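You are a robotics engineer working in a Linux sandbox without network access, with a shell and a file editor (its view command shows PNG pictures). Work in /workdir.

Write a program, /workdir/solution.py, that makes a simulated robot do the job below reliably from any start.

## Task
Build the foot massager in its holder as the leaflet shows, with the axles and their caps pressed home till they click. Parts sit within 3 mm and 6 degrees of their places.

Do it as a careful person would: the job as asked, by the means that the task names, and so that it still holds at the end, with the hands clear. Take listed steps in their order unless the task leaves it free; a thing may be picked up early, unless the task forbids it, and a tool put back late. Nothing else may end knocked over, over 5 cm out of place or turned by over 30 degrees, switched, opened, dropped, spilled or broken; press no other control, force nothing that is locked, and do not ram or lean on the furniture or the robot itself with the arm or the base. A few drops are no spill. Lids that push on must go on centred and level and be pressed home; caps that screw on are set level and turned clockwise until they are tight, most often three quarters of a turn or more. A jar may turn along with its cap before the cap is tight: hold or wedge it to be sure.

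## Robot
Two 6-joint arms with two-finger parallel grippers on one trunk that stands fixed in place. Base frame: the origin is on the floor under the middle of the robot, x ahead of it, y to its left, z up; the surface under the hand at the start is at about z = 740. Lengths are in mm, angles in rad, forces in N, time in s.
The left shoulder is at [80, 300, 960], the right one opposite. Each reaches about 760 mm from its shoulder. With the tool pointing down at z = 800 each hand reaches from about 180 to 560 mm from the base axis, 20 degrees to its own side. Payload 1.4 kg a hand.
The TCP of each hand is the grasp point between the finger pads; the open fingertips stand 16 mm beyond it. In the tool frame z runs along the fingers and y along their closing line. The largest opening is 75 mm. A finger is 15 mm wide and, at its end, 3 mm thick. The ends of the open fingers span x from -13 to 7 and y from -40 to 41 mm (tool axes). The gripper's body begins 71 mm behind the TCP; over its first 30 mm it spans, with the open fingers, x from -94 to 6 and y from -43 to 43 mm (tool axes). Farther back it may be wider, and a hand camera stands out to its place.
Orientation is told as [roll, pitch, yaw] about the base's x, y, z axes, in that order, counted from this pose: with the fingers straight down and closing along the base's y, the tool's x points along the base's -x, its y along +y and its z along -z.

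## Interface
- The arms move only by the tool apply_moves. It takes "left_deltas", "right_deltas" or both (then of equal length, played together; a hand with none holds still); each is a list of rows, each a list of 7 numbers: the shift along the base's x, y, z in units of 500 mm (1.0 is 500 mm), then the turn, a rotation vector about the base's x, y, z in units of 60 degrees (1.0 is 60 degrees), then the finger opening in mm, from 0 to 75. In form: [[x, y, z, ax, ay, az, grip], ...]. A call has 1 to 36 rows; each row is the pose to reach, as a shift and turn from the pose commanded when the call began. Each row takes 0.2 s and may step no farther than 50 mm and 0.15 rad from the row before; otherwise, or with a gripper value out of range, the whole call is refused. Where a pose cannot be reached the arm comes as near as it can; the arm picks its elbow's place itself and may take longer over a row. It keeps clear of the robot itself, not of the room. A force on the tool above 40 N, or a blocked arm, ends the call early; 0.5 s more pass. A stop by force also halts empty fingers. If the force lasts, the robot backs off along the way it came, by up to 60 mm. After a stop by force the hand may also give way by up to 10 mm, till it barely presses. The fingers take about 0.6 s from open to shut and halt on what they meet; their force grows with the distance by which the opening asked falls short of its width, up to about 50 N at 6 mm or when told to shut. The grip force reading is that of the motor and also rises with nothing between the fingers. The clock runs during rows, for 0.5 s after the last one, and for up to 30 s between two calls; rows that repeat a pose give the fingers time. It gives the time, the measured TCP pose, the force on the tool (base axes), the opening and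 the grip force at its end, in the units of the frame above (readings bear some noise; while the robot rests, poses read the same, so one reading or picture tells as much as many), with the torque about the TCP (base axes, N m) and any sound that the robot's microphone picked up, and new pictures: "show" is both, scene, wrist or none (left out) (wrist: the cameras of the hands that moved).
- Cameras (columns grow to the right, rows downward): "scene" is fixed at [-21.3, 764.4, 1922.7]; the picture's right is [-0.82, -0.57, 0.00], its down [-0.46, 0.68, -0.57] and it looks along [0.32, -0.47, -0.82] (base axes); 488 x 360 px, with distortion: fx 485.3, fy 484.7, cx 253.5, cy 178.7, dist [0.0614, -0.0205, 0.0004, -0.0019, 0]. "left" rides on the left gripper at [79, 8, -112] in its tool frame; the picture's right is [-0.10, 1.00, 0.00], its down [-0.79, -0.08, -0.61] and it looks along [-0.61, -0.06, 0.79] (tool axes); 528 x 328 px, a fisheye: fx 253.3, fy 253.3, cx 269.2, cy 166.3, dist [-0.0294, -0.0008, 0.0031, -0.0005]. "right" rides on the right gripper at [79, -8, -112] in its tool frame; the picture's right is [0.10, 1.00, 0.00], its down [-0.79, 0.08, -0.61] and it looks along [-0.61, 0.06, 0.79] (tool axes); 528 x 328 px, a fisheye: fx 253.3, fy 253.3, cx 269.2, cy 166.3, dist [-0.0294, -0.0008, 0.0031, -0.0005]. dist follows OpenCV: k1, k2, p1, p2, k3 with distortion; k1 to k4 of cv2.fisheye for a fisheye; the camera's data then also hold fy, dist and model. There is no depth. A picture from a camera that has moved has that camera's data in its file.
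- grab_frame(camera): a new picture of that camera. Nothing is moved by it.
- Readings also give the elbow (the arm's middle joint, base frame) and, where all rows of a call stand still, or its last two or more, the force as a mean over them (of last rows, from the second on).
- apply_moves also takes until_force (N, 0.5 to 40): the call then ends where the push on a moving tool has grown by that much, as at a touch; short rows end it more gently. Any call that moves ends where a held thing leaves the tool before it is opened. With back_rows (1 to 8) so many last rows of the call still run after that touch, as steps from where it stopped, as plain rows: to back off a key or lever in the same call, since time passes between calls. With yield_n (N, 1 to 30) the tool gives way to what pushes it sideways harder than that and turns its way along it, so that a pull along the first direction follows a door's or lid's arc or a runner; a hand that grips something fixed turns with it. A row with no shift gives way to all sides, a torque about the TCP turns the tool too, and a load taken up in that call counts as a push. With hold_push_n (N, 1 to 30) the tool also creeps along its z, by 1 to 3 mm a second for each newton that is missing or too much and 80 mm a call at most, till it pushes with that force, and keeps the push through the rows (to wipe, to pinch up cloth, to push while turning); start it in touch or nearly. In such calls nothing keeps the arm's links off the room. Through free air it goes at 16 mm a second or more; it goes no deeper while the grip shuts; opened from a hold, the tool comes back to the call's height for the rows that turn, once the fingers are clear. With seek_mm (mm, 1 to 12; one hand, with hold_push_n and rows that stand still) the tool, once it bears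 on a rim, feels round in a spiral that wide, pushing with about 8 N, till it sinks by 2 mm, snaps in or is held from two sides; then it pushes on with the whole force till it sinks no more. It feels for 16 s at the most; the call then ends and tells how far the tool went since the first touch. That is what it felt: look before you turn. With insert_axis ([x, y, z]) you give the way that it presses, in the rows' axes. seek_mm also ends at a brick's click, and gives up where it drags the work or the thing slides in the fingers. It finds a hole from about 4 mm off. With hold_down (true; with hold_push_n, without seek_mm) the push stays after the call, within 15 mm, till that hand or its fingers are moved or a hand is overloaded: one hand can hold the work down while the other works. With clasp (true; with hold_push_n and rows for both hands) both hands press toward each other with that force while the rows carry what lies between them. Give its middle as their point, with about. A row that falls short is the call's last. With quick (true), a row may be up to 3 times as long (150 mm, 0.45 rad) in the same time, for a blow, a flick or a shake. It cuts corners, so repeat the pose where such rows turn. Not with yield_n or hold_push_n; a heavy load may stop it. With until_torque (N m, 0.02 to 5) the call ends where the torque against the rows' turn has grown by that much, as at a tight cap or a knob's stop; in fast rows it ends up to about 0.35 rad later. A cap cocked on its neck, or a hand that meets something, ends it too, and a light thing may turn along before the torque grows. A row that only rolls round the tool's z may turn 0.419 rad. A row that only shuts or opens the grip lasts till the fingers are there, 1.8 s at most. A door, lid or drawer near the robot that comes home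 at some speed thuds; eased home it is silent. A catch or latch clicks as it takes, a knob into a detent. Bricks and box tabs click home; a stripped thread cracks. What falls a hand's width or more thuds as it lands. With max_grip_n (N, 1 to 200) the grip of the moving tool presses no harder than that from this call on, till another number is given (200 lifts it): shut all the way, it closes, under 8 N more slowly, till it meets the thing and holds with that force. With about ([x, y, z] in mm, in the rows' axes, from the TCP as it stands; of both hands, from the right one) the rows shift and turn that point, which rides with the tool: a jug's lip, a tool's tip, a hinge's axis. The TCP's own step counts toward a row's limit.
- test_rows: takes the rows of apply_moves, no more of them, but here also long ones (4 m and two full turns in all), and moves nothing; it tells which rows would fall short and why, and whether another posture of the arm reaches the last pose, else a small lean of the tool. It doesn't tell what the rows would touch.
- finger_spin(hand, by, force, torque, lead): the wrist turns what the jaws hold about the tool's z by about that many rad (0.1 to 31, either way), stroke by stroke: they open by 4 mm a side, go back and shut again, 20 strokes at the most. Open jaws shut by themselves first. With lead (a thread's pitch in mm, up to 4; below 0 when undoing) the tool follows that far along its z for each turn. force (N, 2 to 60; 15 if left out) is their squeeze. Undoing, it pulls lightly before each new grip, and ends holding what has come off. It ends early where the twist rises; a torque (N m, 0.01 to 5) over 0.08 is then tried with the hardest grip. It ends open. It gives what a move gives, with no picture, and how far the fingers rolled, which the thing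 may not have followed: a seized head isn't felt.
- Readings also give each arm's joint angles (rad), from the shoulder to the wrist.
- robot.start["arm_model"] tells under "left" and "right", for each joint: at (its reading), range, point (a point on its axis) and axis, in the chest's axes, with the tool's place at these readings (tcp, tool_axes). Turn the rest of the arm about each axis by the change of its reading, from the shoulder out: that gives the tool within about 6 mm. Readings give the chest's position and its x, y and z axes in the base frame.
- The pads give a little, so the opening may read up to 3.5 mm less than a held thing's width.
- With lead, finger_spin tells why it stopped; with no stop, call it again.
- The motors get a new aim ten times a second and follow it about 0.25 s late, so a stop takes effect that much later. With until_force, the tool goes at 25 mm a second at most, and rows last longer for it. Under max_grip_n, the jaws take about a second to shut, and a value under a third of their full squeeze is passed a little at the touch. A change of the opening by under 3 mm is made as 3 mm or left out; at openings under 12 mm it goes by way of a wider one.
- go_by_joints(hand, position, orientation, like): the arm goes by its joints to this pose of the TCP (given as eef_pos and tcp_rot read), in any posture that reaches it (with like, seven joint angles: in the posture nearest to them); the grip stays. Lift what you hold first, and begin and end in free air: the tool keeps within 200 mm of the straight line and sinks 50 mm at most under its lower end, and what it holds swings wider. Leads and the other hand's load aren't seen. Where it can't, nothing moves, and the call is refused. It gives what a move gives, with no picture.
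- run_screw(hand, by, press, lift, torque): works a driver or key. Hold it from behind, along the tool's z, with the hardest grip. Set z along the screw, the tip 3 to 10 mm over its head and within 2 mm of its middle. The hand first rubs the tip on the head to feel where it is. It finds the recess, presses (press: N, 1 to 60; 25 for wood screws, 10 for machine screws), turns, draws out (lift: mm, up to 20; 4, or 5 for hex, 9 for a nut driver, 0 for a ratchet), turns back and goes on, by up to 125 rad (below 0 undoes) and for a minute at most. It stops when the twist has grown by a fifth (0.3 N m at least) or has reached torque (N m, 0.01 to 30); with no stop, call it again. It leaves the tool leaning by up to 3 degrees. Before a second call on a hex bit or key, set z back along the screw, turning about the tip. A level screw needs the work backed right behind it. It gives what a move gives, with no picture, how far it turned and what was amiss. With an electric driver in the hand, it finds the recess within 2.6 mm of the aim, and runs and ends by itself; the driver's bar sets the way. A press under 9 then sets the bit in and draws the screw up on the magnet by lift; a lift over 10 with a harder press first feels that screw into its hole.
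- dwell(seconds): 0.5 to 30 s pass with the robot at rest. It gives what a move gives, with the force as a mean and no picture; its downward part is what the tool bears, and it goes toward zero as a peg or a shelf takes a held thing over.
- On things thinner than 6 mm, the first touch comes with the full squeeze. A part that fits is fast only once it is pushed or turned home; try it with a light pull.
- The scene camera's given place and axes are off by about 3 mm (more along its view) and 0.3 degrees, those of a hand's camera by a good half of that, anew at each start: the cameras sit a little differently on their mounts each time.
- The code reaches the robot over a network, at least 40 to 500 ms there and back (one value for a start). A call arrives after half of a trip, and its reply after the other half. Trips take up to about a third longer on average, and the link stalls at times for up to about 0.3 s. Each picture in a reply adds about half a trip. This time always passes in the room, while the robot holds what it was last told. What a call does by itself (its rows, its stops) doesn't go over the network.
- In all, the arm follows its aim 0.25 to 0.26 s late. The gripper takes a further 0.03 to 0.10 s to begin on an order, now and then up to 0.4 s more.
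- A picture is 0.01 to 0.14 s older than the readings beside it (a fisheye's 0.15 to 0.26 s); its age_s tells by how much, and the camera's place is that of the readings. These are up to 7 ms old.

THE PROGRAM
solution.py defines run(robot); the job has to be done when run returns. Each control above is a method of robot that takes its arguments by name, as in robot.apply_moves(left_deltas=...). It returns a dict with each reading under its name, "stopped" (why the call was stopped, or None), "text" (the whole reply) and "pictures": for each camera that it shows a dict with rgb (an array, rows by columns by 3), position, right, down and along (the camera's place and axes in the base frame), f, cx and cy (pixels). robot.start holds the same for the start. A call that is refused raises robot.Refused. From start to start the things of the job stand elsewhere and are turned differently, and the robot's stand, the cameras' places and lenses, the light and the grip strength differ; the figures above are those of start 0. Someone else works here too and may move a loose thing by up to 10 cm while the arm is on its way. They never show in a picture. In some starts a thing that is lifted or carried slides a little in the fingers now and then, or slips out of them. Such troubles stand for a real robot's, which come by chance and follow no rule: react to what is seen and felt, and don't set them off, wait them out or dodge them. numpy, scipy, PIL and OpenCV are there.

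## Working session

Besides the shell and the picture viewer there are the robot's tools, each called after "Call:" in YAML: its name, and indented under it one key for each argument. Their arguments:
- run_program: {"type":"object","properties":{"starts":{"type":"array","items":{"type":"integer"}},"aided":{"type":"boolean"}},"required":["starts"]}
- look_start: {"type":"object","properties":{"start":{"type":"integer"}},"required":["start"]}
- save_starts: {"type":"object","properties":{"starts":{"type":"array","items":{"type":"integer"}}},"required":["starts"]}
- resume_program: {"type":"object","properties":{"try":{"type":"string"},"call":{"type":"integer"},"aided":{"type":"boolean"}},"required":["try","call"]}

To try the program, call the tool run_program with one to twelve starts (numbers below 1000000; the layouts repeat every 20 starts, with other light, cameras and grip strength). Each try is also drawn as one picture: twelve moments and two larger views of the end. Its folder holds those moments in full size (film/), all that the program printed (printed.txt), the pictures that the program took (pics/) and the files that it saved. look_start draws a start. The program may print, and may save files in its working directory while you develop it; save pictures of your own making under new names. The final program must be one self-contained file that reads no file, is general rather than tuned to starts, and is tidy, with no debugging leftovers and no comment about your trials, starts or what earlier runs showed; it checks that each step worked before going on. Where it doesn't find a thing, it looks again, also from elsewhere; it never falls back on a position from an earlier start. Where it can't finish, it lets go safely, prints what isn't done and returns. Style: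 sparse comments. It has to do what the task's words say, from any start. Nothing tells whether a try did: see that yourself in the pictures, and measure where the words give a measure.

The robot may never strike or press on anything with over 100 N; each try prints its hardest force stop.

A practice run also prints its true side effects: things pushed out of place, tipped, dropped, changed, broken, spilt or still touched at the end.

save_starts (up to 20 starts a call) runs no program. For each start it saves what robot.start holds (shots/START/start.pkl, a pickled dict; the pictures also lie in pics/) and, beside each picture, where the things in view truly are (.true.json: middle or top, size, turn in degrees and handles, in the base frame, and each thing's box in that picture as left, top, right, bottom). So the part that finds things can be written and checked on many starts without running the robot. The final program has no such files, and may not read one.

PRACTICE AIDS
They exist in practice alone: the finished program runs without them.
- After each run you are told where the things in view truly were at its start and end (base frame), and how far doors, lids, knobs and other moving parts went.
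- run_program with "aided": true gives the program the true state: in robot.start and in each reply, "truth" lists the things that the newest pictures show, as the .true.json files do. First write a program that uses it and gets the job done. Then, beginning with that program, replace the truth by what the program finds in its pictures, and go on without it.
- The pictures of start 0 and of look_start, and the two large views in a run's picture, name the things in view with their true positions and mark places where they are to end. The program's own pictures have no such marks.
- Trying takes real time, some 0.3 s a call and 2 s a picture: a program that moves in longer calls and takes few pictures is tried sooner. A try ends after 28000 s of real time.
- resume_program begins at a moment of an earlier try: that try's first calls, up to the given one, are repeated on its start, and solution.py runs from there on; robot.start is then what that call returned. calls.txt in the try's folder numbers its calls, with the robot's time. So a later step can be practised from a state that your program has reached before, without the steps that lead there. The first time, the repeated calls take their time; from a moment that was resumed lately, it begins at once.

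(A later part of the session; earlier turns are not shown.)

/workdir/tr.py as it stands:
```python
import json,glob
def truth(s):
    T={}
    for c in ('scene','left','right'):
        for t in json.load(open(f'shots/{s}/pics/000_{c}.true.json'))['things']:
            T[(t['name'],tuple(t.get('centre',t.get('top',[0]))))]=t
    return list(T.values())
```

```bash
cd /workdir; cat src/60_arm.py src/70_rig.py
```

```text
FRICTION = np.array([0.006, 0.017, 0.016, 0.019, 0.016, 0.018])
WOBBLE = np.array([0.9, 0.9, 0.9, 0.003, 0.003, 0.003])
SELF_SPAN = np.array([1, 1, 1, 150, 150, 150])


def camera_frame(picture):
    axes = np.array([picture["right"], picture["down"], picture["along"]], float).T
    return pose(picture["position"], Rotation.from_matrix(axes).as_matrix())


class Arm(Linkage):
    """One arm: its readings, where its hand truly is, and rows that lead each joint by its friction."""

    def __init__(self, side, start):
        super().__init__(-1 if side == "left" else 1)
        self.side, self.index, self.load, self.grip = side, None, None, 75.0
        self.play, self.wobble = np.zeros(6), np.zeros(6)
        self.read(start)
        self.aim, self.sure = self.q.copy(), True
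        self.camera = inverse(self.reading) @ camera_frame(start["pictures"][side])

    def read(self, reply):
        side = self.side
        rot = Rotation.from_euler("xyz", reply[side + "_tcp_rot"]).as_matrix()
        self.reading, self.width = pose(reply[side + "_eef_pos"], rot @ DOWN), reply[side + "_gripper_width"]
        self.force = np.array(reply[side + "_force"], float)
        q = np.delete(reply[side + "_joint angles"], 2)
        weight = np.array([6, 6, 6, 2000, 2000, 2000])
        slope = np.vstack([self.jacobian(q) * weight[:, None], 3000 * np.eye(6)])
        self.q = q + np.linalg.lstsq(slope, np.r_[gap(self.reading, self.forward(q)) * weight, np.zeros(6)], None)[0]
        self.nudge(np.zeros(len(self.faults) + 6))

    def nudge(self, step):
        self.faults, self.wobble = self.faults + step[:-6], self.wobble + step[-6:]
        self.frame = bump(self.truly(self.q, self.play), self.wobble)
        self.angles = self.q + self.faults[21:] * self.play
        self.rates = None

    def slope(self, size):
        if self.rates is None:
            tries = self.truly(self.q, self.play, self.faults + np.diag(FAULT_SPREAD) * 0.01)
            self.rates = np.c_[gap(tries, self.truly(self.q, self.play)).T / (FAULT_SPREAD * 0.01), np.eye(6)]
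        rows = np.zeros((6, size))
        rows[:, self.index] = self.rates
        return rows

    def hulls(self, from_hand):
        """What of the arm may hide things in a picture."""
        hulls = [carry(self.frame, hull) for hull in hand_hulls(self.width)]
        if not from_hand:
            cube = grid(*[(-32, 32)] * 3)
            joints = [*self.chain(self.q)[1][1:5], carry(self.frame, [-44, 0, -100])]
            hulls += [np.vstack([a + cube, b + cube]) for a, b in zip(joints, joints[1:])]
            hulls.append(carry(self.frame, grid((0, 102), (-20, 20), (-137, -107))))
        return hulls

    def balls(self, q, opening, load=None):
        """Centres and radii of spheres that cover the forearm, the hand and its load at these postures."""
        hand = hand_balls(opening, self.sign)
        if load is not None:
            hand = np.vstack([hand, load])
        joints = self.chain(q)[1]
        links = [joints[..., 2, :] + share * (joints[..., 3, :] - joints[..., 2, :]) for share in np.linspace(0, 1, 7)]
        links = np.stack(links + [joints[..., 3:5, :].mean(-2), joints[..., 4, :]], -2)
        return np.concatenate([links, carry(self.truly(q), hand[:, :3])], -2), np.r_[np.full(9, 52), hand[:, 3]]

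    def load_balls(self):
        return gripped(self.load.kind, self.load.local) if self.load else None

    def line(self, goal):
        """Postures along the straight way to the true pose goal."""
        step = gap(goal, self.frame)
        shares = np.linspace(0, 1, int(norm(step * SELF_SPAN) / 5) + 2)[1:, None]
        return self.posture(bump(self.frame, shares * step - self.wobble))

    def aims(self, postures):
        """What to ask of the joints to pass through the postures; a joint that turns back first crosses its play."""
        lead = FRICTION - self.faults[21:]
        aims, last, play = [self.aim], self.angles, self.play
        busy = np.abs(postures - last).max(0) > 0.15 * FRICTION
        for q in postures:
            play = np.where(busy & (np.abs(q - last) > 1e-4), np.sign(q - last), play * busy)
            aims += [last + lead * play, q + lead * play]
            last = q
        return np.array(aims)

    def spaced(self, aims, pace):
        """One aim for each row, at most pace mm apart."""
        frames = self.forward(aims)
        steps = gap(frames[1:], frames[:-1])
        way = np.r_[0, np.cumsum(np.maximum(norm(steps[:, :3]) / pace, norm(steps[:, 3:]) / 0.12) + 1e-9)]
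        marks = np.linspace(0, way[-1], int(way[-1]) + 2)[1:]
        return np.stack([np.interp(marks, way, joint) for joint in aims.T], 1)

    def rows(self, aims):
        steps = gap(self.forward(aims), self.forward(self.aim)) / np.repeat([500, np.pi / 3], 3)
        return np.c_[steps, np.full(len(steps), self.grip)].tolist()

    def moved(self, reply, aim):
        """Takes in the readings after a move toward aim, which is None where the robot chose its own end."""
        before = self.q
        self.read(reply)
        if aim is None:
            self.sure, self.aim = False, self.q + 0.7 * FRICTION * np.tanh((self.q - before) / 0.005)
        else:
            self.aim = aim
        self.play = np.clip((self.aim - self.q) / FRICTION, -1, 1)
        return norm(gap(self.forward(self.q), self.forward(before)) * SELF_SPAN)


def gripped(kind, local):
    balls = kind_balls(kind)
    return np.c_[carry(local, balls[:, :3]), balls[:, 3]]
JERK = np.array([0.001, 0.003, 0.003, 0.002, 0.002, 0.003])
FIXTURES = [(pose([40, 0, 800]), (124, 444, 1, 0, 58)), (pose([0, 0, 800]), (45, 45, 45, 0, 900)),
            (pose([60, 300, 800]), (62, 62, 62, 0, 215)), (pose([60, -300, 800]), (62, 62, 62, 0, 215))]


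class Rig:
    """The robot with its map: looking, and moving clear of what is known."""

    def __init__(self, robot):
        self.robot, self.map, self.sounds = robot, Map(), ""
        self.arms = self.map.arms = [Arm(side, robot.start) for side in ("left", "right")]
        for arm in self.arms:
            self.map.add(arm, np.r_[FAULT_SPREAD, WOBBLE])
        self.scene = self.map.add(Thing(None, camera_frame(robot.start["pictures"]["scene"])), np.repeat([4, 0.006], 3))
        self.draw = np.random.default_rng(0)

    def other(self, arm):
        return self.arms[arm is self.arms[0]]

    def view(self, mount):
        name, offset = (mount.side, mount.camera) if mount in self.arms else ("scene", np.eye(4))
        return View(self.robot.grab_frame(camera=name)["pictures"][name], mount, offset)

    def look(self, *mounts):
        """Takes pictures and brings the map up to date: what they gainsay goes, and what is missing is sought."""
        views = [self.view(mount) for mount in mounts]
        self.map.fit(views)
        trusted = [view for view in views if view.mount is self.scene or self.trusts(view)]
        if len(trusted) == len(views):
            for thing in list(self.map.things):
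                if thing.clash > 0.2 and not thing.parent and thing.kind is not LEAFLET:
                    self.map.remove(thing)
        if trusted and any(len(self.map.of(family)) < count for family, count in STOCK.items()):
            added = self.map.detect(trusted, UPRIGHT)
            if added:
                self.map.fit(trusted, added)
        for view in trusted:
            if self.map.of("holder") and not self.map.of("leaflet"):
                self.map.find_leaflet(view, self.map.of("holder")[0])
        return views

    def trusts(self, view):
        votes = [1 if thing.support > 0.5 and thing.clash < 0.1 else -1 if thing.clash > 0.2 else 0
                 for thing in view.things if thing.parent not in self.arms]
        return sum(votes) >= 0 and np.trace(self.map.vagueness(view.mount)[1][3:, 3:]) < 0.015 ** 2

    def order(self, arm, aim, control, **arguments):
        try:
            reply = getattr(self.robot, control)(**arguments)
        except self.robot.Refused as why:
            raise Trouble(f"a move was refused ({why})") from why
        short = reply["stopped"] or ("out of reach" if "out of reach" in reply["text"] else None)
        share = np.exp(-arm.moved(reply, None if short else aim) / 150)
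        if "commanded pose is now the measured" in reply["text"]:
            arm.aim, arm.play, arm.sure = arm.q.copy(), np.zeros(6), True
        arm.wobble *= share
        arm.nudge(np.zeros(len(arm.index)))
        self.map.fade(arm.index[-6:], share)
        self.map.loosen(arm, np.r_[0 * FAULT_SPREAD, WOBBLE * np.sqrt(1 - share ** 2)])
        self.sounds += str(reply.get("sound", ""))
        if short and aim is not None:
            raise Trouble(f"the {arm.side} arm was stopped ({short})")
        return reply

    def send(self, arm, aims, rest=1, **options):
        rows = arm.rows(aims)
        return self.order(arm, aims[-1], "apply_moves", **{arm.side + "_deltas": rows + rows[-1:] * rest}, **options)

    def anchor(self, arm):
        """Gives the arm, in free air, a commanded pose that is known again."""
        frame = arm.forward(arm.q)
        self.order(arm, arm.q.copy(), "go_by_joints", hand=arm.side, position=frame[:3, 3].tolist(),
                   orientation=Rotation.from_matrix(frame[:3, :3] @ DOWN).as_euler("xyz").tolist(),
                   like=np.insert(arm.q, 2, 0).tolist())
        arm.sure = True

    def drive(self, arm, postures, pace=30):
        aims = arm.spaced(arm.aims(postures), pace)
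        for part in np.array_split(aims, (len(aims) + 32) // 33):
            self.send(arm, part)
            if np.any(np.abs(arm.aim - arm.q) > 2 * FRICTION + 0.025):
                self.anchor(arm)
                raise Trouble(f"the {arm.side} arm was held back")

    def glide(self, arm, goal, pace=15):
        postures = arm.line(goal)
        if arm.leeway(postures).min() < 0:
            raise Trouble(f"a pose lies beyond the {arm.side} arm")
        self.drive(arm, postures, pace)

    def settle(self, arm, goal, point, slack):
        """Edges the hand on, with the fewest joints, until its point (tool frame) is within slack of the goal's."""
        sets = grid(*[(0, 1)] * 6)[1:]
        for _ in range(8):
            arm_of_point = lever(arm.frame[:3, :3] @ point)
            miss = arm_of_point @ gap(goal, arm.frame) / slack
            if norm(miss) < 1:
                return True
            slope = arm_of_point @ arm.jacobian(arm.q) / slack[:, None]
            steps = sets * (np.linalg.pinv(slope * sets[:, None]) @ miss)
            cost = norm(steps @ slope.T - miss) ** 2 + sets @ (norm(slope.T) * JERK) ** 2
            step = steps[cost.argmin()]
            way = np.sign(step)
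            lead = np.maximum((arm.aim - arm.q) * way, 0.75 * FRICTION)
            self.send(arm, arm.spaced(np.array([arm.aim, np.where(way, arm.q + step + way * lead, arm.aim)]), 15))
        return False

    def grip(self, arm, opening, **options):
        arm.grip = float(opening)
        self.send(arm, arm.aim[None], **options)

    def clearance(self, arm, q, opening, load=None, skip=(), alone=False):
        """For each posture, the least distance of the arm and its load from anything else."""
        centres, radii = arm.balls(q, int(opening), load)
        own = len(radii) - (0 if load is None else len(load))
        least = (centres[:, :own, 2] - radii[:own]).min(1) - TABLE + 8
        blocks = [(thing.frame, thing.kind.block) for thing in self.map.things
                  if thing not in skip and thing.parent not in self.arms]
        for frame, block in blocks + FIXTURES:
            back = inverse(frame)
            rough = block_distance(carry(back, centres[:, ::12]), block).min(1)
            near = rough < least.clip(max=60) + 150
            if near.any():
                least[near] = np.minimum(least[near], (block_distance(carry(back, centres[near]), block) - radii).min(1))
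        if not alone:
            other = self.other(arm)
            theirs, sizes = other.balls(other.angles, int(other.width), other.load_balls())
            big = sizes > 8.5
            theirs, sizes = np.vstack([theirs[big], other.frame[:3, 3]]), np.r_[sizes[big], 25 + other.width / 2]
            big = radii > 4
            near = np.flatnonzero(cdist(centres[:, :14].reshape(-1, 3), theirs[::4]).reshape(len(q), -1).min(1) < 260)
            for k in near:
                least[k] = min(least[k], (cdist(centres[k, big], theirs) - sizes - radii[big, None]).min() - 12)
        return least

    def route(self, arm, goal):
        """Postures that lead to the goal, by way of at most two others, with room to spare."""
        start, load = arm.angles, arm.load_balls()
        ends = self.clearance(arm, np.array([start, goal]), arm.width, load)

        def eased(q, rise, back):
            frame = arm.forward(q)
            inward = unit((arm.base - frame[:3, 3]) * [1, 1, 0])
            return arm.backward(shifted(frame, rise * UP + back * inward))

        options = [[]]
        for _ in range(150):
            top, back = self.draw.uniform(830, 1130), self.draw.uniform(0, 1, 2) ** 2 * 260
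            vias = [eased(q, max(top - arm.forward(q)[2, 3], 0), b) for q, b in zip((start, goal), back)]
            options += [vias, [vias[0]], [vias[1]], [(vias[0] + vias[1]) / 2]]
        options = [np.array([start, *vias, goal]) for vias in options]
        options = [corners for corners in options if len(corners) == 2 or arm.leeway(corners[1:-1]).min() > 0.06]
        spans = [norm(np.diff(corners, axis=0) * [450, 450, 350, 220, 180, 130]) for corners in options]
        best, best_room = None, -1e9
        order = np.argsort([span.sum() + 40 * len(span) for span in spans])
        for k in order[np.unique(np.r_[0, np.linspace(0, len(order) - 1, 70)].astype(int))]:
            way = np.r_[0, np.cumsum(spans[k] + 1e-6)]
            marks = np.union1d(np.linspace(0, way[-1], int(way[-1] / 22) + 2), way)
            postures = np.stack([np.interp(marks, way, joint) for joint in options[k].T], 1)
            wanted = np.minimum(np.minimum(ends[0] + 0.12 * marks, ends[1] + 0.12 * (way[-1] - marks)) - 1.5, 28)
            room = (self.clearance(arm, postures, arm.width, load) - wanted).min()
            if room > best_room:
                best, best_room = postures[1:], room
            if room > 0:
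                break
        if best_room < -8:
            raise Trouble(f"the {arm.side} arm has no free way")
        return best

    def travel(self, arm, goal):
        if not arm.sure:
            self.anchor(arm)
        self.drive(arm, self.route(arm, goal))

    def perch(self, arm, waist, roll=0.0):
        """A high posture near the shoulder, turned toward the middle by waist."""
        q = arm.backward(pose(arm.base + [270, 0, 85], tool(0, 14)))
        return q + np.radians([waist, 0, 0, 0, 0, roll])

    def vantage(self, arm, targets, worth, avoid=()):
        """The free posture that shows all the targets and whose camera place is worth most."""
        q = self.draw.uniform([-1.2, -0.6, 0.7, 0, 0.9, -1.85], [1.5, 1.3, 2.8, 1.3, 2.25, 1.85], (40000, 6))
        q[:, 3] = np.pi - q[:, 1] - q[:, 2] - q[:, 3]
        q = q[arm.leeway(q) > 0.1]
        cameras = arm.truly(q) @ arm.camera
        rays = unit((targets - cameras[:, None, :3, 3]) @ cameras[:, :3, :3])
        shows = (rays[..., 2] > 0.62) & (rays[..., 1] > -0.5) & (rays[..., 1] < -0.12 + 0.9 * (np.abs(rays[..., 0]) > 0.6))
        q, cameras = q[shows.all(1)], cameras[shows.all(1)]
        q = q[np.argsort(-worth(cameras[:, :3, 3]))]
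        for some in np.array_split(q, len(q) // 40 + 1):
            for posture in some[self.clearance(arm, some, arm.width) > 30] if len(some) else ():
                centres, radii = arm.balls(posture, int(arm.width))
                if all((cdist(centres, theirs) - sizes - radii[:, None]).min() > 40 for theirs, sizes in avoid):
                    return posture
        raise Trouble(f"the {arm.side} camera finds no place to look from")
```

```bash
cd /workdir; cat src/80_plan.py src/90_job.py; cat dev.py exp2.py build.py
```

```text
# The leaflet's steps: what goes on the three axles from left to right, and how high above the base board.
STEPS = [((AXLE,) * 3, -AXLE_DEPTH), ((RIBBED, KNOBBED, RIBBED), 0), ((KNOBBED, RIBBED, KNOBBED), 42), ((RAIL,), 84),
         ((KNOBBED, RIBBED, KNOBBED), 98), ((RIBBED, KNOBBED, RIBBED), 140), ((END,), 182), ((CAP,) * 3, 200)]
AXLE_TOP = BASE_TOP - AXLE_DEPTH + AXLE_LENGTH
OPENING = {"axle": 34, "roller": 58, "board": 70, "cap": 42}
HOVER = 30.0


def grips(kind):
    """Ways to hold an upright part, as tool poses in its frame."""
    found = []
    if kind is AXLE:
        for tilt, height in grid((60, 66, 72), (78, 90, 105)):
            found.append(pose([0, 0, height], tool(0, tilt)) @ pose([3, 0, -3]))
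    elif kind.family == "roller":
        for tilt in range(10, 51, 5):
            found.append(pose([0, 0, 27], tool(0, tilt)) @ pose([3, 0, -4]))
    else:
        for tilt, along in grid(range(0, 51, 10 if kind is CAP else 5), (0,) if kind is CAP else (-60, -23, 0, 23)):
            height = 2 + 5 * (np.cos(np.radians(tilt)) + np.sin(np.radians(tilt)))
            found.append(pose([along, 0, height], tool(0, tilt)) @ pose([-2, 0, -11]))
    return np.array(found)


def turns(kind):
    """The turns about its own axis that leave a part as it is."""
    return standing(0, 0, np.radians(np.arange(0, 360, 180 if kind.family == "board" else 12)), 0)


def approach(kind, frames):
    """Where the hand waits before it takes a part and after it has let go."""
    if kind is AXLE:
        return shifted(frames, -45 * unit(frames[..., :3, 2] * [1, 1, 0]) + 10 * UP)
    return shifted(frames, (55 if kind.family == "roller" else 45) * UP)


class Planner:
    """Rates the ways to take a part and to set it down; an infinite cost marks what cannot be done."""

    def __init__(self, rig):
        self.rig = rig

    def strain(self, arm, frames, opening, least, **options):
        """The cost of having the hand at each of these poses."""
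        flat = frames.reshape(-1, 4, 4)
        cost = np.full(len(flat), np.inf)
        near = np.flatnonzero(arm.leeway(arm.backward(flat)) > -0.1)
        if len(near):
            q = arm.posture(flat[near])
            leeway = arm.leeway(q)
            good = (leeway > 0.06) & (norm(gap(arm.truly(q), flat[near]) * SELF_SPAN) < 1)
            if good.any():
                room = self.rig.clearance(arm, q[good], opening, alone=True, **options) - least
                cost[near[good]] = np.where(room > 0, 3 * np.exp(-room / 4) + 3 * np.exp(-leeway[good] / 0.12), np.inf)
        return cost.reshape(frames.shape[:-2])

    def at_table(self, arm, kind, frame, part):
        """The cost of taking or leaving a part at this frame, for each grip and turn, and the tool poses."""
        frames = frame @ turns(kind)[None] @ grips(kind)[:, None]
        cost = self.strain(arm, frames, OPENING[kind.family], 3, skip=[part])
        for way in (approach(kind, frames), shifted(frames, 50 * UP)):
            good = np.isfinite(cost)
            cost[good] = np.maximum(cost[good], self.strain(arm, way[good], OPENING[kind.family], 3, skip=[part]))
        return cost, frames

    def at_seat(self, arm, kind, seat):
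        """The cost of fitting a part, for each grip and turn, the tool poses there, and how far above it must let go."""
        frames = seat @ turns(kind)[None] @ grips(kind)[:, None]
        entry = AXLE_DEPTH if kind is AXLE else TABLE + AXLE_TOP - seat[2, 3]
        opening = 2 * kind.block[1] + 12
        cost, fall = np.zeros(frames.shape[:2]), np.full(frames.shape[:2], np.inf)
        going = np.ones(cost.shape, bool)
        for rise in np.r_[entry + HOVER, np.arange(entry, 0, -8), 0]:
            here = self.strain(arm, shifted(frames[going], rise * UP), opening, 3 if rise <= entry else 6)
            if rise > entry - 20:
                cost[going] = np.maximum(cost[going], here)
            going[going] = np.isfinite(here)
            fall[going] = rise
        return cost + np.where(fall <= max(entry - 30, 0), fall / 60, np.inf), frames, fall

    def direct(self, parts, kind, seat):
        """The cheapest way to take one of the parts straight to its seat."""
        best = None
        for arm in self.rig.arms:
            ends, frames, fall = self.at_seat(arm, kind, seat)
            for part in parts if np.isfinite(ends).any() else ():
                starts, takes = self.at_table(arm, kind, part.frame, part)
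                total = starts.min(1) + ends.min(1)
                k = total.argmin()
                if np.isfinite(total[k]) and (best is None or total[k] < best[0]):
                    best = total[k], arm, part, takes[k, starts[k].argmin()], frames[k, ends[k].argmin()], fall[k, ends[k].argmin()]
        return best
ROUGH = np.array([2.5, 2.5, 2.5, 0.04, 0.04, 0.04])
FINE = np.array([0.9, 0.9, 3.0, 0.025, 0.025, 0.05])


class Job(Rig):
    def __init__(self, robot):
        super().__init__(robot)
        self.plan = Planner(self)

    @property
    def holder(self):
        return self.map.of("holder")[0]

    def survey(self):
        for arm in self.arms:
            self.drive(arm, np.linspace(arm.angles, self.perch(arm, np.degrees(arm.angles[0])), 10))
            self.drive(arm, np.linspace(arm.angles, self.perch(arm, -70), 10), 40)
        self.look(self.scene)
        for arm in self.arms:
            for waist, roll in ((30, 0), (25, 70), (-15, -70), (-30, 0)):
                self.drive(arm, np.linspace(arm.angles, self.perch(arm, waist, roll), 10), 40)
                self.look(arm)
        self.look(self.scene)

    def make_way(self, arm, frames):
        other = self.other(arm)
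        postures = arm.posture(np.array(frames))
        theirs, sizes = other.balls(other.angles, int(other.width))
        for centres, radii in (arm.balls(q, 75) for q in postures):
            if (cdist(centres, theirs) - sizes - radii[:, None]).min() < 50:
                return self.travel(other, self.perch(other, -30))

    def take(self, arm, part, goal):
        kind = part.kind
        local = inverse(part.frame) @ goal
        self.make_way(arm, [goal, approach(kind, goal)])
        arm.grip = OPENING[kind.family]
        self.travel(arm, arm.posture(approach(kind, goal)))
        self.look(arm)
        self.glide(arm, part.frame @ local)
        self.look(arm)
        self.settle(arm, part.frame @ local, np.zeros(3), ROUGH)
        self.grip(arm, 0)
        self.map.hand_over(part, arm)
        arm.load = part
        self.map.loosen(part, [0.7, 2, 0.7, 0.03, 0.02, 0.03])
        self.look(arm)
        self.glide(arm, shifted(arm.frame, 50 * UP))

    def aligned(self, arm, seat, rise):
        """The tool pose that holds the load on the axis of its seat, this far above it."""
        held = arm.load.frame
        yaw = heading(inverse(seat) @ held)
        if arm.load.kind.family == "board":
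            yaw = np.pi * round(yaw / np.pi)
        return seat @ standing(0, 0, yaw, rise) @ inverse(arm.load.local)

    def watch(self, arm, target, postures):
        """Brings the other camera to where it sees the target from the side."""
        other = self.other(arm)
        sight = unit((target - (arm.truly(postures[0]) @ arm.camera)[:3, 3]) * [1, 1, 0])

        def worth(eyes):
            way = unit(target - eyes)
            return -np.abs(norm(target - eyes) - 190) / 100 - 2 * np.abs(way @ sight) - 2 * np.abs(way[:, 2] + 0.5)

        avoid = [arm.balls(q, 50) for q in postures]
        self.travel(other, self.vantage(other, target + grid((0,), (0,), (-15, 50)), worth, avoid))
# ---- development aids (never part of the final program)
import pickle, time
np.set_printoptions(precision=2, suppress=True, linewidth=200)
_out = open('log.txt', 'w', buffering=1)
def log(*a): print(*a, file=_out)
def overlay(M, view, k=2):
    M.stage(view)
    im = cv2.resize(np.clip(view.rgb[..., ::-1], 0, 255).astype(np.uint8), None, fx=k, fy=k, interpolation=cv2.INTER_CUBIC)
    for t in view.things:
        c = (0, 255, 0) if t.kind in (RIBBED, END) else (255, 255, 0) if t.kind in (KNOBBED, RAIL) else (255, 0, 255)
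        if t.clash > .15: c = (0, 0, 255)
        for h in t.hulls() + [carry(t.frame, h) for h in t.kind.holes]:
            p = view.project(outline(h, view.eye, 0.005)[0])
            for a in np.rint(((p + .5) * k - .5) * 8).astype(np.int32)[::2]: cv2.circle(im, tuple(map(int, a)), 4, c, -1, cv2.LINE_AA, 3)
    return im
class Spy:
    def __init__(s, robot):
        s.r, s.start, s.Refused, s.n, s.last = robot, robot.start, robot.Refused, 0, robot.start
    def __getattr__(s, name):
        def call(**kw):
            o = getattr(s.r, name)(**kw); s.n += 1
            if name != 'grab_frame': s.last = o
            if 'truth' in o: s.truth = o['truth']
            extra = [l for l in o['text'].split('\n') if l and not l.startswith(('left_', 'right_', 'clock', 'chest', 'left joints', 'right joints'))] if name != 'grab_frame' else []
            extra += [k for k in o if not k.startswith(('left', 'right', 'clock', 'chest', 'text', 'stopped', 'pictures', 'truth'))] if name != 'grab_frame' else []
            if extra or o.get('stopped'): log('   #%d' % s.n, extra)
            return o
        return call
_look = Rig.look
def look(self, *mounts, **kw):
    t0 = time.process_time()
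    before = [m.frame.copy() for m in mounts]; old = set(self.map.things)
    views = _look(self, *mounts, **kw)
    for v, b in zip(views, before):
        name = getattr(v.mount, 'side', 'scene')
        cv2.imwrite('o%03d_%s.jpg' % (self.robot.n, name), overlay(self.map, v), [cv2.IMWRITE_JPEG_QUALITY, 88])
        g = gap(v.mount.frame, b)
        log('  look #%d %s moved %s %.2fdeg sup %s%s%s %.1fs' % (self.robot.n, name, g[:3].round(1), np.degrees(norm(g[3:])),
              ''.join('%d' % min(9, t.support * 10) for t in v.things), ''.join(' +' + t.kind.name[:3] for t in self.map.things if t not in old),
              ''.join(' -' + t.kind.name[:3] for t in old if t not in self.map.things), time.process_time() - t0))
    return views
Rig.look = look

_settle = Rig.settle
def settle(self, arm, goal, point, slack):
    n = self.robot.n; miss = lambda: (lever(arm.frame[:3, :3] @ point) @ gap(goal, arm.frame)) * [1, 1, 1, 57, 57, 57]
    m0 = miss(); ok = _settle(self, arm, goal, point, slack)
    log('  settle #%d' % self.robot.n, ok, self.robot.n - n, 'calls', m0.round(1), '->', miss().round(1))
    return ok
Rig.settle = settle

_send = Rig.send
TRACE = []
def send(self, arm, aims, *a, **kw):
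    q0, a0 = arm.q.copy(), arm.aim.copy()
    try: return _send(self, arm, aims, *a, **kw)
    finally:
        print(self.robot.n, arm.side, len(aims), 'daim', ((arm.aim - a0) * 1000).round(1), 'dq', ((arm.q - q0) * 1000).round(1), 'lag', ((arm.aim - arm.q) * 1000).round(), 'F', arm.force, 'tau', tau(self, arm), 'q', arm.q, file=_moves)
_moves = open('moves.txt', 'w', buffering=1)
Rig.send = send

def tau(job, arm):
    o = job.robot.last
    return -arm.jacobian(arm.q).T @ np.r_[np.array(o.get(arm.side + '_mean force', o[arm.side + '_force'])) / 1000, o[arm.side + '_moment']]
def run(robot):
    robot = Spy(robot)
    job = Job(robot); M = job.map
    job.survey()
    log({f: len(M.of(f)) for f in list(STOCK) + ['leaflet']})
    for k in (1, 0, -1):
        seat = job.holder.frame @ pose([k * PITCH, 0, BASE_TOP - AXLE_DEPTH])
        t0 = time.process_time()
        cost, arm, part, take, end, fall = job.plan.direct([a for a in M.of('axle') if a.parent is not job.holder], AXLE, seat)
        log('PLAN', cost, arm.side, take[:3, 3], take[:3, 2], end[:3, 2], time.process_time() - t0)
        job.take(arm, part, take)
        log('width', arm.width, 'in hand', part.local[:3, 3], part.local[:3, 2])
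        hover = arm.posture(shifted(end, (AXLE_DEPTH + HOVER) * UP))
        job.watch(arm, carry(seat, [0, 0, AXLE_DEPTH]), [hover, arm.posture(end)])
        job.travel(arm, hover)
        job.look(arm, job.other(arm))
        log('in hand', part.local[:3, 3], part.local[:3, 2])
        seat = lambda: job.holder.frame @ pose([k * PITCH, 0, BASE_TOP - AXLE_DEPTH])
        job.glide(arm, job.aligned(arm, seat(), AXLE_DEPTH + 7))
        job.look(arm, job.other(arm))
        log('in hand', part.local[:3, 3], part.local[:3, 2])
        job.settle(arm, job.aligned(arm, seat(), AXLE_DEPTH + 4), part.local[:3, 3], FINE)
        where = lambda: ((inverse(seat()) @ part.frame)[:3, 3].round(1), lean(part.frame).round(1), 'F', arm.force, 'lag', ((arm.aim - arm.q) * 1000).round())
        log('above', *where())
        if k == 1:
            o = job.order(arm, None, 'apply_moves', **{arm.side + '_deltas': [[0, 0, 0, 0, 0, 0, 0]] * 3}, hold_push_n=28, seek_mm=5, insert_axis=[0, 0, -1])
            log('seek', o['clock'], *where())
        else:
            job.send(arm, arm.spaced(arm.aims(arm.line(job.aligned(arm, seat(), 5))), 5))
            log('down', *where())
            for f in (5, 10, 15, 20, 25, 30):
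                job.send(arm, arm.spaced(np.array([arm.aim, arm.q + arm.jacobian(arm.q)[2] * -f / 1000 / JOINT_STIFFNESS]), 8), rest=2)
                log('press', f, *where())
            job.send(arm, arm.spaced(np.array([arm.aim, arm.q]), 15))
            log('relax', *where())
        job.look(arm, job.other(arm))
        log('seen', *where())
        job.grip(arm, 30)
        M.put(part, job.holder, pose([k * PITCH, 0, BASE_TOP - AXLE_DEPTH]), [.5, .5, 4, .02, .02, 0]); arm.load = None
        if not arm.sure: job.anchor(arm); log('anchored', ((arm.aim - arm.q) * 1000).round())
        job.glide(arm, approach(AXLE, arm.frame))
        log('back', 'lag', ((arm.aim - arm.q) * 1000).round())
        job.look(arm, job.other(arm))
        log('axle', part.local[:3, 3], part.local[:3, 2] * 57)
    job.travel(arm, job.perch(arm, 20)); job.look(arm, job.scene)
    for a in M.of('axle'): log('axle', a.local[:3, 3], a.local[:3, 2] * 57)
import glob,sys
def source(upto='99'):
    return '\n\n\n'.join(open(f).read().strip('\n') for f in sorted(glob.glob('/workdir/src/*.py')) if f.split('/')[-1][:2]<=upto)+'\n'
if __name__=='__main__':
    s=source()
    for extra in sys.argv[1:]: s+='\n\n'+open(extra).read()
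    open('/workdir/solution.py','w').write(s)
    compile(s,'solution.py','exec')
    open('/workdir/lib.py','w').write(source())
    print(len(s.split('\n')),'lines')
```

```bash
cd /workdir; cat dbg.py mont.py exp3.py; ls runs runs/* | head -80; ls shots; ls start0/pics
```

```text
import sys,pickle,json,time,importlib,types
import numpy as np, cv2
import build
L=types.ModuleType('lib'); sys.modules['lib']=L
exec(compile(build.source(),'lib.py','exec'),L.__dict__); open('/workdir/lib.py','w').write(build.source())
from lib import *
from mont import mont
from tr import truth
np.set_printoptions(precision=2,suppress=True,linewidth=200)
def shot(s): return pickle.load(open(f'/workdir/shots/{s}/start.pkl','rb'))
def overlay(M,view,k=2,arms=True):
    M.stage(view)
    im=cv2.resize(np.clip(view.rgb[...,::-1],0,255).astype(np.uint8),None,fx=k,fy=k,interpolation=cv2.INTER_CUBIC)
    def poly(h,c):
        p=view.project(outline(h,view.eye,0.005)[0]); cv2.polylines(im,[np.rint(((p+.5)*k-.5)*8).astype(np.int32)],True,c,1,cv2.LINE_AA,3)
    for t in view.things:
        c=(0,255,0) if t.kind in (RIBBED,END) else (255,255,0) if t.kind in (KNOBBED,RAIL) else (255,0,255)
        if t.clash>.15: c=(0,0,255)
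        for h in t.hulls()+[carry(t.frame,h) for h in t.kind.holes]: poly(h,c)
    if arms:
        cs,_=cv2.findContours(cv2.resize(view.robot,None,fx=k,fy=k,interpolation=0),cv2.RETR_LIST,cv2.CHAIN_APPROX_SIMPLE); cv2.drawContours(im,cs,-1,(0,200,255),1)
    return im
def masks(view):
    im=np.zeros(view.shape+(3,),np.uint8); im[view.blue]=(200,80,0); im[view.white]=(255,255,255); im[view.wood]=(0,160,200); im[view.red]=(0,0,255); return im
def setup(st):
    M=Map(); A={s:Arm(s,st) for s in ('left','right')}
    for a in A.values(): M.add(a,np.r_[FAULT_SPREAD,WOBBLE]); M.arms.append(a)
    S=M.add(Thing(None,camera_frame(st['pictures']['scene'])),[4,4,4,.006,.006,.006])
    return M,A,S
def rests(kind):
    if kind is HOLDER: return standing(0,0,np.radians([86,90,94]),0)
    if kind.family in('board','stand'): return standing(0,0,np.radians(np.arange(0,180,5)),0)
    return [np.eye(4)]
import sys,cv2,numpy as np,os
def mont(files,out,cols=2,scale=1.5):
    ims=[]
    for f in files:
        im=cv2.imread(f) if isinstance(f,str) else f
        if scale!=1: im=cv2.resize(im,None,fx=scale,fy=scale,interpolation=cv2.INTER_CUBIC if scale>1 else cv2.INTER_AREA)
        if isinstance(f,str): cv2.putText(im,os.path.basename(f)[:-4],(5,15),0,.5,(0,255,0),1)
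        ims.append(im)
    h=max(i.shape[0] for i in ims); w=max(i.shape[1] for i in ims)
    rows=(len(ims)+cols-1)//cols
    M=np.zeros((rows*h,cols*w,3),np.uint8)
    for k,i in enumerate(ims): M[k//cols*h:k//cols*h+i.shape[0],k%cols*w:k%cols*w+i.shape[1]]=i
    cv2.imwrite(out,M)
if __name__=='__main__':
    mont(sys.argv[4:],sys.argv[1],int(sys.argv[2]),float(sys.argv[3]))
def run(robot):
    robot = Spy(robot)
    job = Job(robot); M = job.map
    job.survey()
    for arm, spot, tools in ((job.arms[1], [430, -540], ((0, 40), (-60, 35))), (job.arms[0], [450, 330], ((50, 35),))):
      for yaw, tilt in tools:
        arm.grip = 0
        R = tool(np.radians(yaw), tilt)
        job.travel(arm, arm.posture(pose(spot + [800], R))); job.look(arm)
        job.send(arm, arm.spaced(arm.aims(arm.line(pose(spot + [752], R))), 8))
        q0 = arm.q.copy()
        for f in (0, 3, 6, 9, 12, 16, 20, 24, 28, 20, 10, 4):
            J = arm.jacobian(arm.q)
            try: job.send(arm, arm.spaced(np.array([arm.aim, q0 + J[2] * -f / 1000 / JOINT_STIFFNESS]), 12), rest=3)
            except Trouble as e: log(e); break
            log(f, 'lag', ((arm.aim - arm.q) * 1000).round(), 'tau', tau(job, arm), 'F', arm.force, 'dq', ((arm.q - q0) * 1000).round(), 'dp', gap(arm.forward(arm.q), arm.forward(q0))[:3].round(1))
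        job.glide(arm, pose(spot + [810], R))
runs:
002_start1
003_start2
004_start2
004_start22
005_start2
006_start0
006_start2
007_start2
008_start2
009_start2

runs/002_start1:
pics

runs/003_start2:
calls.txt
film
film.png
pics
printed.txt
solution.py

runs/004_start2:
calls.txt
film
film.png
log.pkl
pics
pnp.pkl
printed.txt
solution.py

runs/004_start22:
calls.txt
film
film.png
log.pkl
pics
pnp.pkl
printed.txt
solution.py

runs/005_start2:
calls.txt
film
film.png
log.pkl
pics
pnp.pkl
printed.txt
solution.py

runs/006_start0:
calls.txt
film
film.png
leaflet.png
o005_scene.jpg
o007_left.jpg
o009_left.jpg
o011_left.jpg
o013_left.jpg
o015_left.jpg
o017_right.jpg
o019_right.jpg
o021_right.jpg
o023_right.jpg
o025_right.jpg
o026_scene.jpg
o028_left.jpg
pics
printed.txt
solution.py

runs/006_start2:
calls.txt
film
film.png
o005_scene.jpg
0
1
10
11
12
13
14
15
16
17
18
19
2
3
4
5
6
7
8
9
000_left.json
000_left.png
000_right.json
000_right.png
000_scene.json
000_scene.png
```

View /workdir/start0/pics/000_scene.png

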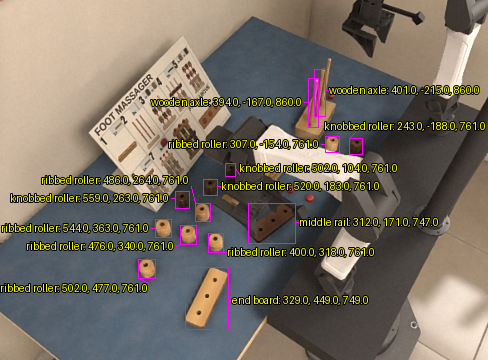

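```bash
cd /workdir; cat runs/008_start2/log.txt | cut -c1-260 | head -90; ls runs/008_start2 runs/006_start0/leaflet.png
```

```text
  look #5 scene moved [ 0.  -0.1  4. ] 0.09deg sup 9999999999988989899980 +end +hol +mid +axl +axl +axl +axl +rib +kno +kno +rib +cap +kno +rib +kno +kno +cap +rib +rib +rib +rib +lea 2.1s
  look #7 left moved [2.9 0.7 5.2] 6.10deg sup 998000099999998909969 +cap 0.7s
  look #9 left moved [-2.9  2.2 -1.5] 0.51deg sup 9909399990998995 0.5s
  look #11 left moved [-1.6  9.2 -0.9] 0.66deg sup 90900009009009900594388 0.5s
  look #13 left moved [-1.   2.3 -1.2] 0.47deg sup 090000099009906004 0.3s
  look #15 right moved [2.2 3.  2.9] 2.57deg sup 9999999900998939999089 0.5s
  look #17 right moved [1.1 3.1 0.2] 0.66deg sup 90999999099999975 0.4s
  look #19 right moved [-1.9  0.7 -2.5] 0.83deg sup 90999890990080099909748 0.4s
  look #21 right moved [ 0.4 -1.4 -0.5] 0.18deg sup 409998990080099002 0.2s
  look #22 scene moved [0.6 0.4 0.8] 0.08deg sup 99999999799889898999850 0.4s
{'holder': 1, 'stand': 1, 'board': 2, 'roller': 12, 'cap': 3, 'axle': 3, 'leaflet': 1}
PLAN 0.018439827477394054 left [ 464.01 -185.77  836.89] [ 0.25 -0.83 -0.5 ] [ 0.82  0.27 -0.5 ] 0.46032436000000043
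  look #24 left moved [-2.4  0.5 -1.8] 0.49deg sup 990986949080 0.4s
  look #26 left moved [0.9 0.  0.6] 0.45deg sup 9909940094 0.2s
  settle #29 True 3 calls [-1.5  0.  -7.6  0.5  0.3 -0.3] -> [ 0.4  1.3 -0.3  0.5  0.2  0.5]
  look #31 left moved [ 1.2 -0.   0.3] 0.27deg sup 9903830085 0.2s
width 8.8 in hand [77.18 -1.99 45.99] [-0.87 -0.   -0.49]
  look #36 left moved [-1.1  0.8 -1.2] 0.54deg sup 89300999795993 0.5s
  look #36 right moved [-0.8 -0.2 -1.7] 0.90deg sup 8929999519059 0.5s
in hand [76.86 -2.36 47.98] [-0.87  0.   -0.49]
  look #39 left moved [0.4 0.6 2.2] 0.38deg sup 89700999786793 0.4s
  look #39 right moved [ 0.   0.  -0.2] 0.06deg sup 8939999619049 0.5s
in hand [76.86 -2.37 47.85] [-0.87  0.   -0.49]
  settle #43 True 4 calls [ 1.3 -2.3 -2.6  0.2 -0.2 -0. ] -> [0.3 0.  0.1 0.3 0.  0.8]
above [-0.   0.3 17.9] 0.3 F [-1.1 -0.1  2.3] lag [ -1.  18.   4. -10. -10.  19.]
   #44 ['the left tool went since the first touch: [6.0, 0.6, -1.9]', 'the left tool went since the first touch']
seek 97.6 [ -8.1 -18.6  10.4] 8.0 F [0.3 4.9 9.1] lag [  4.  12.  11. -13.  11.  13.]
  look #46 left moved [ 2.6 -1.2  2.7] 1.08deg sup 59000277784823 0.3s
  look #46 right moved [-0.3 -0.2 -0. ] 0.04deg sup 5922772402044 0.3s
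seen [-10.4 -22.5  13.5] 9.0 F [0.3 4.9 9.1] lag [  4.  12.  11. -13.  11.  13.]
anchored [ 1.  0.  0.  0.  1. -0.]
back lag [ 23. -18. -27.  39.  20.  23.]
  look #51 left moved [-1.6  2.  -1.4] 0.60deg sup 08030909858640772 0.4s
  look #51 right moved [-0.2 -0.  -0. ] 0.01deg sup 0800985407011 0.4s
axle [45.92 -0.02  9.71] [-0.4  -0.12 57.  ]
PLAN 0.06667703327927524 right [ 466.31 -234.73  824.88] [ 0.57 -0.66 -0.5 ] [-0.    0.87 -0.5 ] 0.2973487939999995
   #52 ['right hand out of reach, approached as far as the arm can: row 1 (row 1: the arm would meet the other arm; short by 16.0 mm and 0.105 rad)']
runs/006_start0/leaflet.png

runs/008_start2:
calls.txt
film
film.png
log.txt
moves.txt
o005_scene.jpg
o007_left.jpg
o009_left.jpg
o011_left.jpg
o013_left.jpg
o015_right.jpg
o017_right.jpg
o019_right.jpg
o021_right.jpg
o022_scene.jpg
o024_left.jpg
o026_left.jpg
o031_left.jpg
o036_left.jpg
o036_right.jpg
o039_left.jpg
o039_right.jpg
o046_left.jpg
o046_right.jpg
o051_left.jpg
o051_right.jpg
pics
printed.txt
solution.py
```

View /workdir/runs/006_start0/leaflet.png

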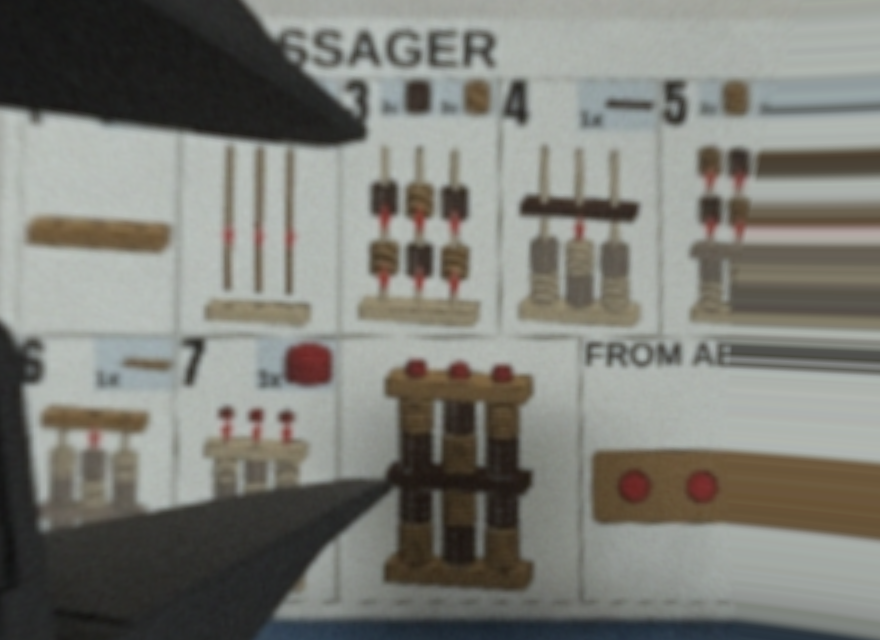

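```bash
cd /workdir; sed -n 1,200p runs/008_start2/moves.txt | cut -c1-230 | sed -n 12,34p; cat tr.py; cat shots/0/pics/*scene*.true.json 2>/dev/null | head -c 900; ls shots/0 shots/0/*
```

```text
20 right 13 daim [-261.9   -0.2  -16.9    0.   -39.  1265.6] dq [-260.2   -6.5   -1.5    0.2  -18.8 1222.2] lag [ -6. -20.   0.   1. -20.  22.] F [ 2.5 -0.2  0.2] q [-0.53 -0.03  1.59  1.35  1.57  0.  ]
23 left 26 daim [ 1262.1   878.    -48.6 -1536.1  -513.7  -262.2] dq [ 1252.9   830.8   -14.2 -1513.   -514.5  -225.6] lag [  4.  28. -22. -23. -12. -15.] F [-3.7  3.   1.7] q [ 0.73  0.8   1.58 -0.17  1.05 -0.22]
25 left 4 daim [  41.8  161.5 -267.6  130.1   71.7   83.2] dq [  39.1  158.2 -271.9   90.8   43.4   47.2] lag [  7.  31. -18.  16.  16.  21.] F [-5.7  5.1  0.9] q [ 0.76  0.96  1.3  -0.08  1.09 -0.18]
27 left 1 daim [  0.   14.6   0.  -36.1 -34.2   0. ] dq [ 1.1 15.5 -0.5 -0.3 -2.1  3. ] lag [  6.  30. -18. -20. -16.  18.] F [-4.3  5.5  1.2] q [ 0.77  0.97  1.3  -0.08  1.09 -0.17]
28 left 1 daim [  0.    0.    0.  -15.4  -7.7 -37.3] dq [ -0.3   0.8  -1.4  -4.6 -13.   -2.7] lag [  6.  29. -16. -31. -11. -16.] F [-5.1  4.6  1.5] q [ 0.77  0.97  1.3  -0.08  1.08 -0.18]
29 left 1 daim [  0.    0.    0.  -10.   27.1 -11.7] dq [  0.2  -0.1   0.1 -12.8   2.6 -16.1] lag [  6.  29. -16. -28.  14. -12.] F [-4.9  4.9  1.9] q [ 0.77  0.97  1.3  -0.09  1.08 -0.19]
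30 left 1 daim [0. 0. 0. 0. 0. 0.] dq [ 0.1  0.3 -1.7  0.2  3.9 -0.4] lag [  6.  29. -15. -28.  10. -11.] F [-5.5  5.3  1.3] q [ 0.77  0.97  1.3  -0.09  1.08 -0.19]
32 left 5 daim [  -1.1 -129.6  -55.6  192.2  -12.4   13.5] dq [ -1.8 -61.2 -45.4 136.5  -2.1  -1.7] lag [  6. -39. -25.  28.  -1.   4.] F [ 0.4  0.8 -1.8] q [ 0.76  0.91  1.26  0.04  1.08 -0.19]
33 right 26 daim [ 1279.4   -28.2   781.9  -700.9  -432.3 -1761.5] dq [ 1271.    -65.1   773.   -682.9  -429.7 -1713.9] lag [  2.  17.   9. -17. -22. -26.] F [ 0.4 -0.5  1.8] q [ 0.74 -0.1   2.36  0.66  1.14 -1.71]
34 left 16 daim [  76.1 -671.  1041.2   14.  1384.7 1152. ] dq [  70.4 -688.  1005.1   62.1 1357.9 1125.6] lag [ 12. -22.  11. -21.  26.  30.] F [ 3.5 -3.  -1.3] q [0.83 0.22 2.26 0.11 2.44 0.93]
37 left 3 daim [  -2.3   85.4   46.3 -117.4   -1.3  -36.1] dq [   1.8   48.1   45.2 -111.4    6.7    3.4] lag [  8.  15.  12. -27.  18.  -9.] F [0.1 0.1 3. ] q [ 0.84  0.27  2.31 -0.01  2.45  0.94]
40 left 1 daim [  1.6  12.5   0.  -17.6   0.    0. ] dq [ -0.3   6.3   8.2 -34.8   0.4  -4.9] lag [10. 21.  4. -9. 18. -4.] F [ 0.1 -0.8  1.8] q [ 0.84  0.28  2.31 -0.04  2.45  0.93]
41 left 1 daim [  0.    0.    0.    0.  -39.  -27.1] dq [  1.4   2.8   0.1  -0.1  -8.6 -20.8] lag [  8.  18.   4.  -9. -12. -11.] F [-0.3  1.1  1.6] q [ 0.84  0.28  2.31 -0.04  2.44  0.91]
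42 left 1 daim [ 1.9  0.   0.   0.   0.  30.6] dq [ 2.6  0.   0.1  0.2 -2.2  1.6] lag [  8.  18.   4.  -9. -10.  18.] F [0.6 0.8 1.5] q [ 0.84  0.28  2.31 -0.04  2.44  0.91]
43 left 1 daim [-14.3   0.    0.    0.    0.   13. ] dq [-5.5  0.3 -0.1  0.1 -0.3 11.9] lag [ -1.  18.   4. -10. -10.  19.] F [-1.1 -0.1  2.3] q [ 0.83  0.28  2.31 -0.04  2.44  0.92]
47 left 1 daim [0. 0. 0. 0. 0. 0.] dq [  8.9  33.1  -1.6  73.2 -71.3  11.8] lag [ -5. -21.  13. -87.  82.   1.] F [0.1 1.  1.2] q [ 0.86  0.38  2.36 -0.18  2.46  0.98]
49 left 5 daim [146.2 -93.2  -8.1 254.1  90.1 224.6] dq [124.  -74.9  18.9 215.   71.1 200.8] lag [ 23. -18. -27.  39.  20.  23.] F [ 2.2  1.7 -1.5] q [0.99 0.31 2.38 0.04 2.53 1.18]
52 right 30 daim [ -2.6  -5.   16.   17.5   1.6 -13. ] dq [ -0.2   3.9  13.9   0.1 -10.  -26. ] lag [ -0.   8.  11.   0. -11. -13.] F [-1.2 -0.6 -0.1] q [ 0.74 -0.09  2.37  0.66  1.13 -1.74]
import json,glob
def truth(s):
    T={}
    for c in ('scene','left','right'):
        for t in json.load(open(f'shots/{s}/pics/000_{c}.true.json'))['things']:
            T[(t['name'],tuple(t.get('centre',t.get('top',[0]))))]=t
    return list(T.values())
{"time_s": 0.0, "things": [{"name": "ribbed roller", "centre": [486.0, 264.0, 761.0], "size": [38.0, 36.0, 42.0], "yaw": -11.0, "tilt": 0, "foot_top_z": [740.0, 782.0], "box": [195, 203, 210, 221]}, {"name": "knobbed roller", "centre": [502.0, 104.0, 761.0], "size": [38.0, 36.0, 42.0], "yaw": -90.0, "tilt": 0, "foot_top_z": [740.0, 782.0], "box": [225, 163, 235, 176]}, {"name": "ribbed roller", "centre": [476.0, 340.0, 761.0], "size": [38.0, 36.0, 42.0], "yaw": -34.0, "tilt": 0, "foot_top_z": [740.0, 782.0], "box": [180, 225, 196, 244]}, {"name": "knobbed roller", "centre": [539.0, -27.0, 761.0], "size": [38.0, 36.0, 42.0], "yaw": 24.0,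 "tilt": 0, "foot_top_z": [740.0, 782.0]}, {"name": "ribbed roller", "centre": [400.0, 318.0, 761.0], "size": [38.0, 36.0, 42.0], "yaw": -130.0, "tilt": 0, "foot_top_z": [740.0, 782.0], "box": [208, 233, 223, 252]}, {"name": "knobbed roller", "centre": [55shots/0/start.pkl

shots/0:
pics
start.pkl

shots/0/pics:
000_left.json
000_left.png
000_left.true.json
000_right.json
000_right.png
000_right.true.json
000_scene.json
000_scene.png
000_scene.true.json
```

```bash
cd /workdir; python3 mont.py v/a.png 2 0.75 runs/008_start2/o026_left.jpg runs/008_start2/o036_left.jpg runs/008_start2/o039_left.jpg runs/008_start2/o039_right.jpg
```

```text
(no output)
```

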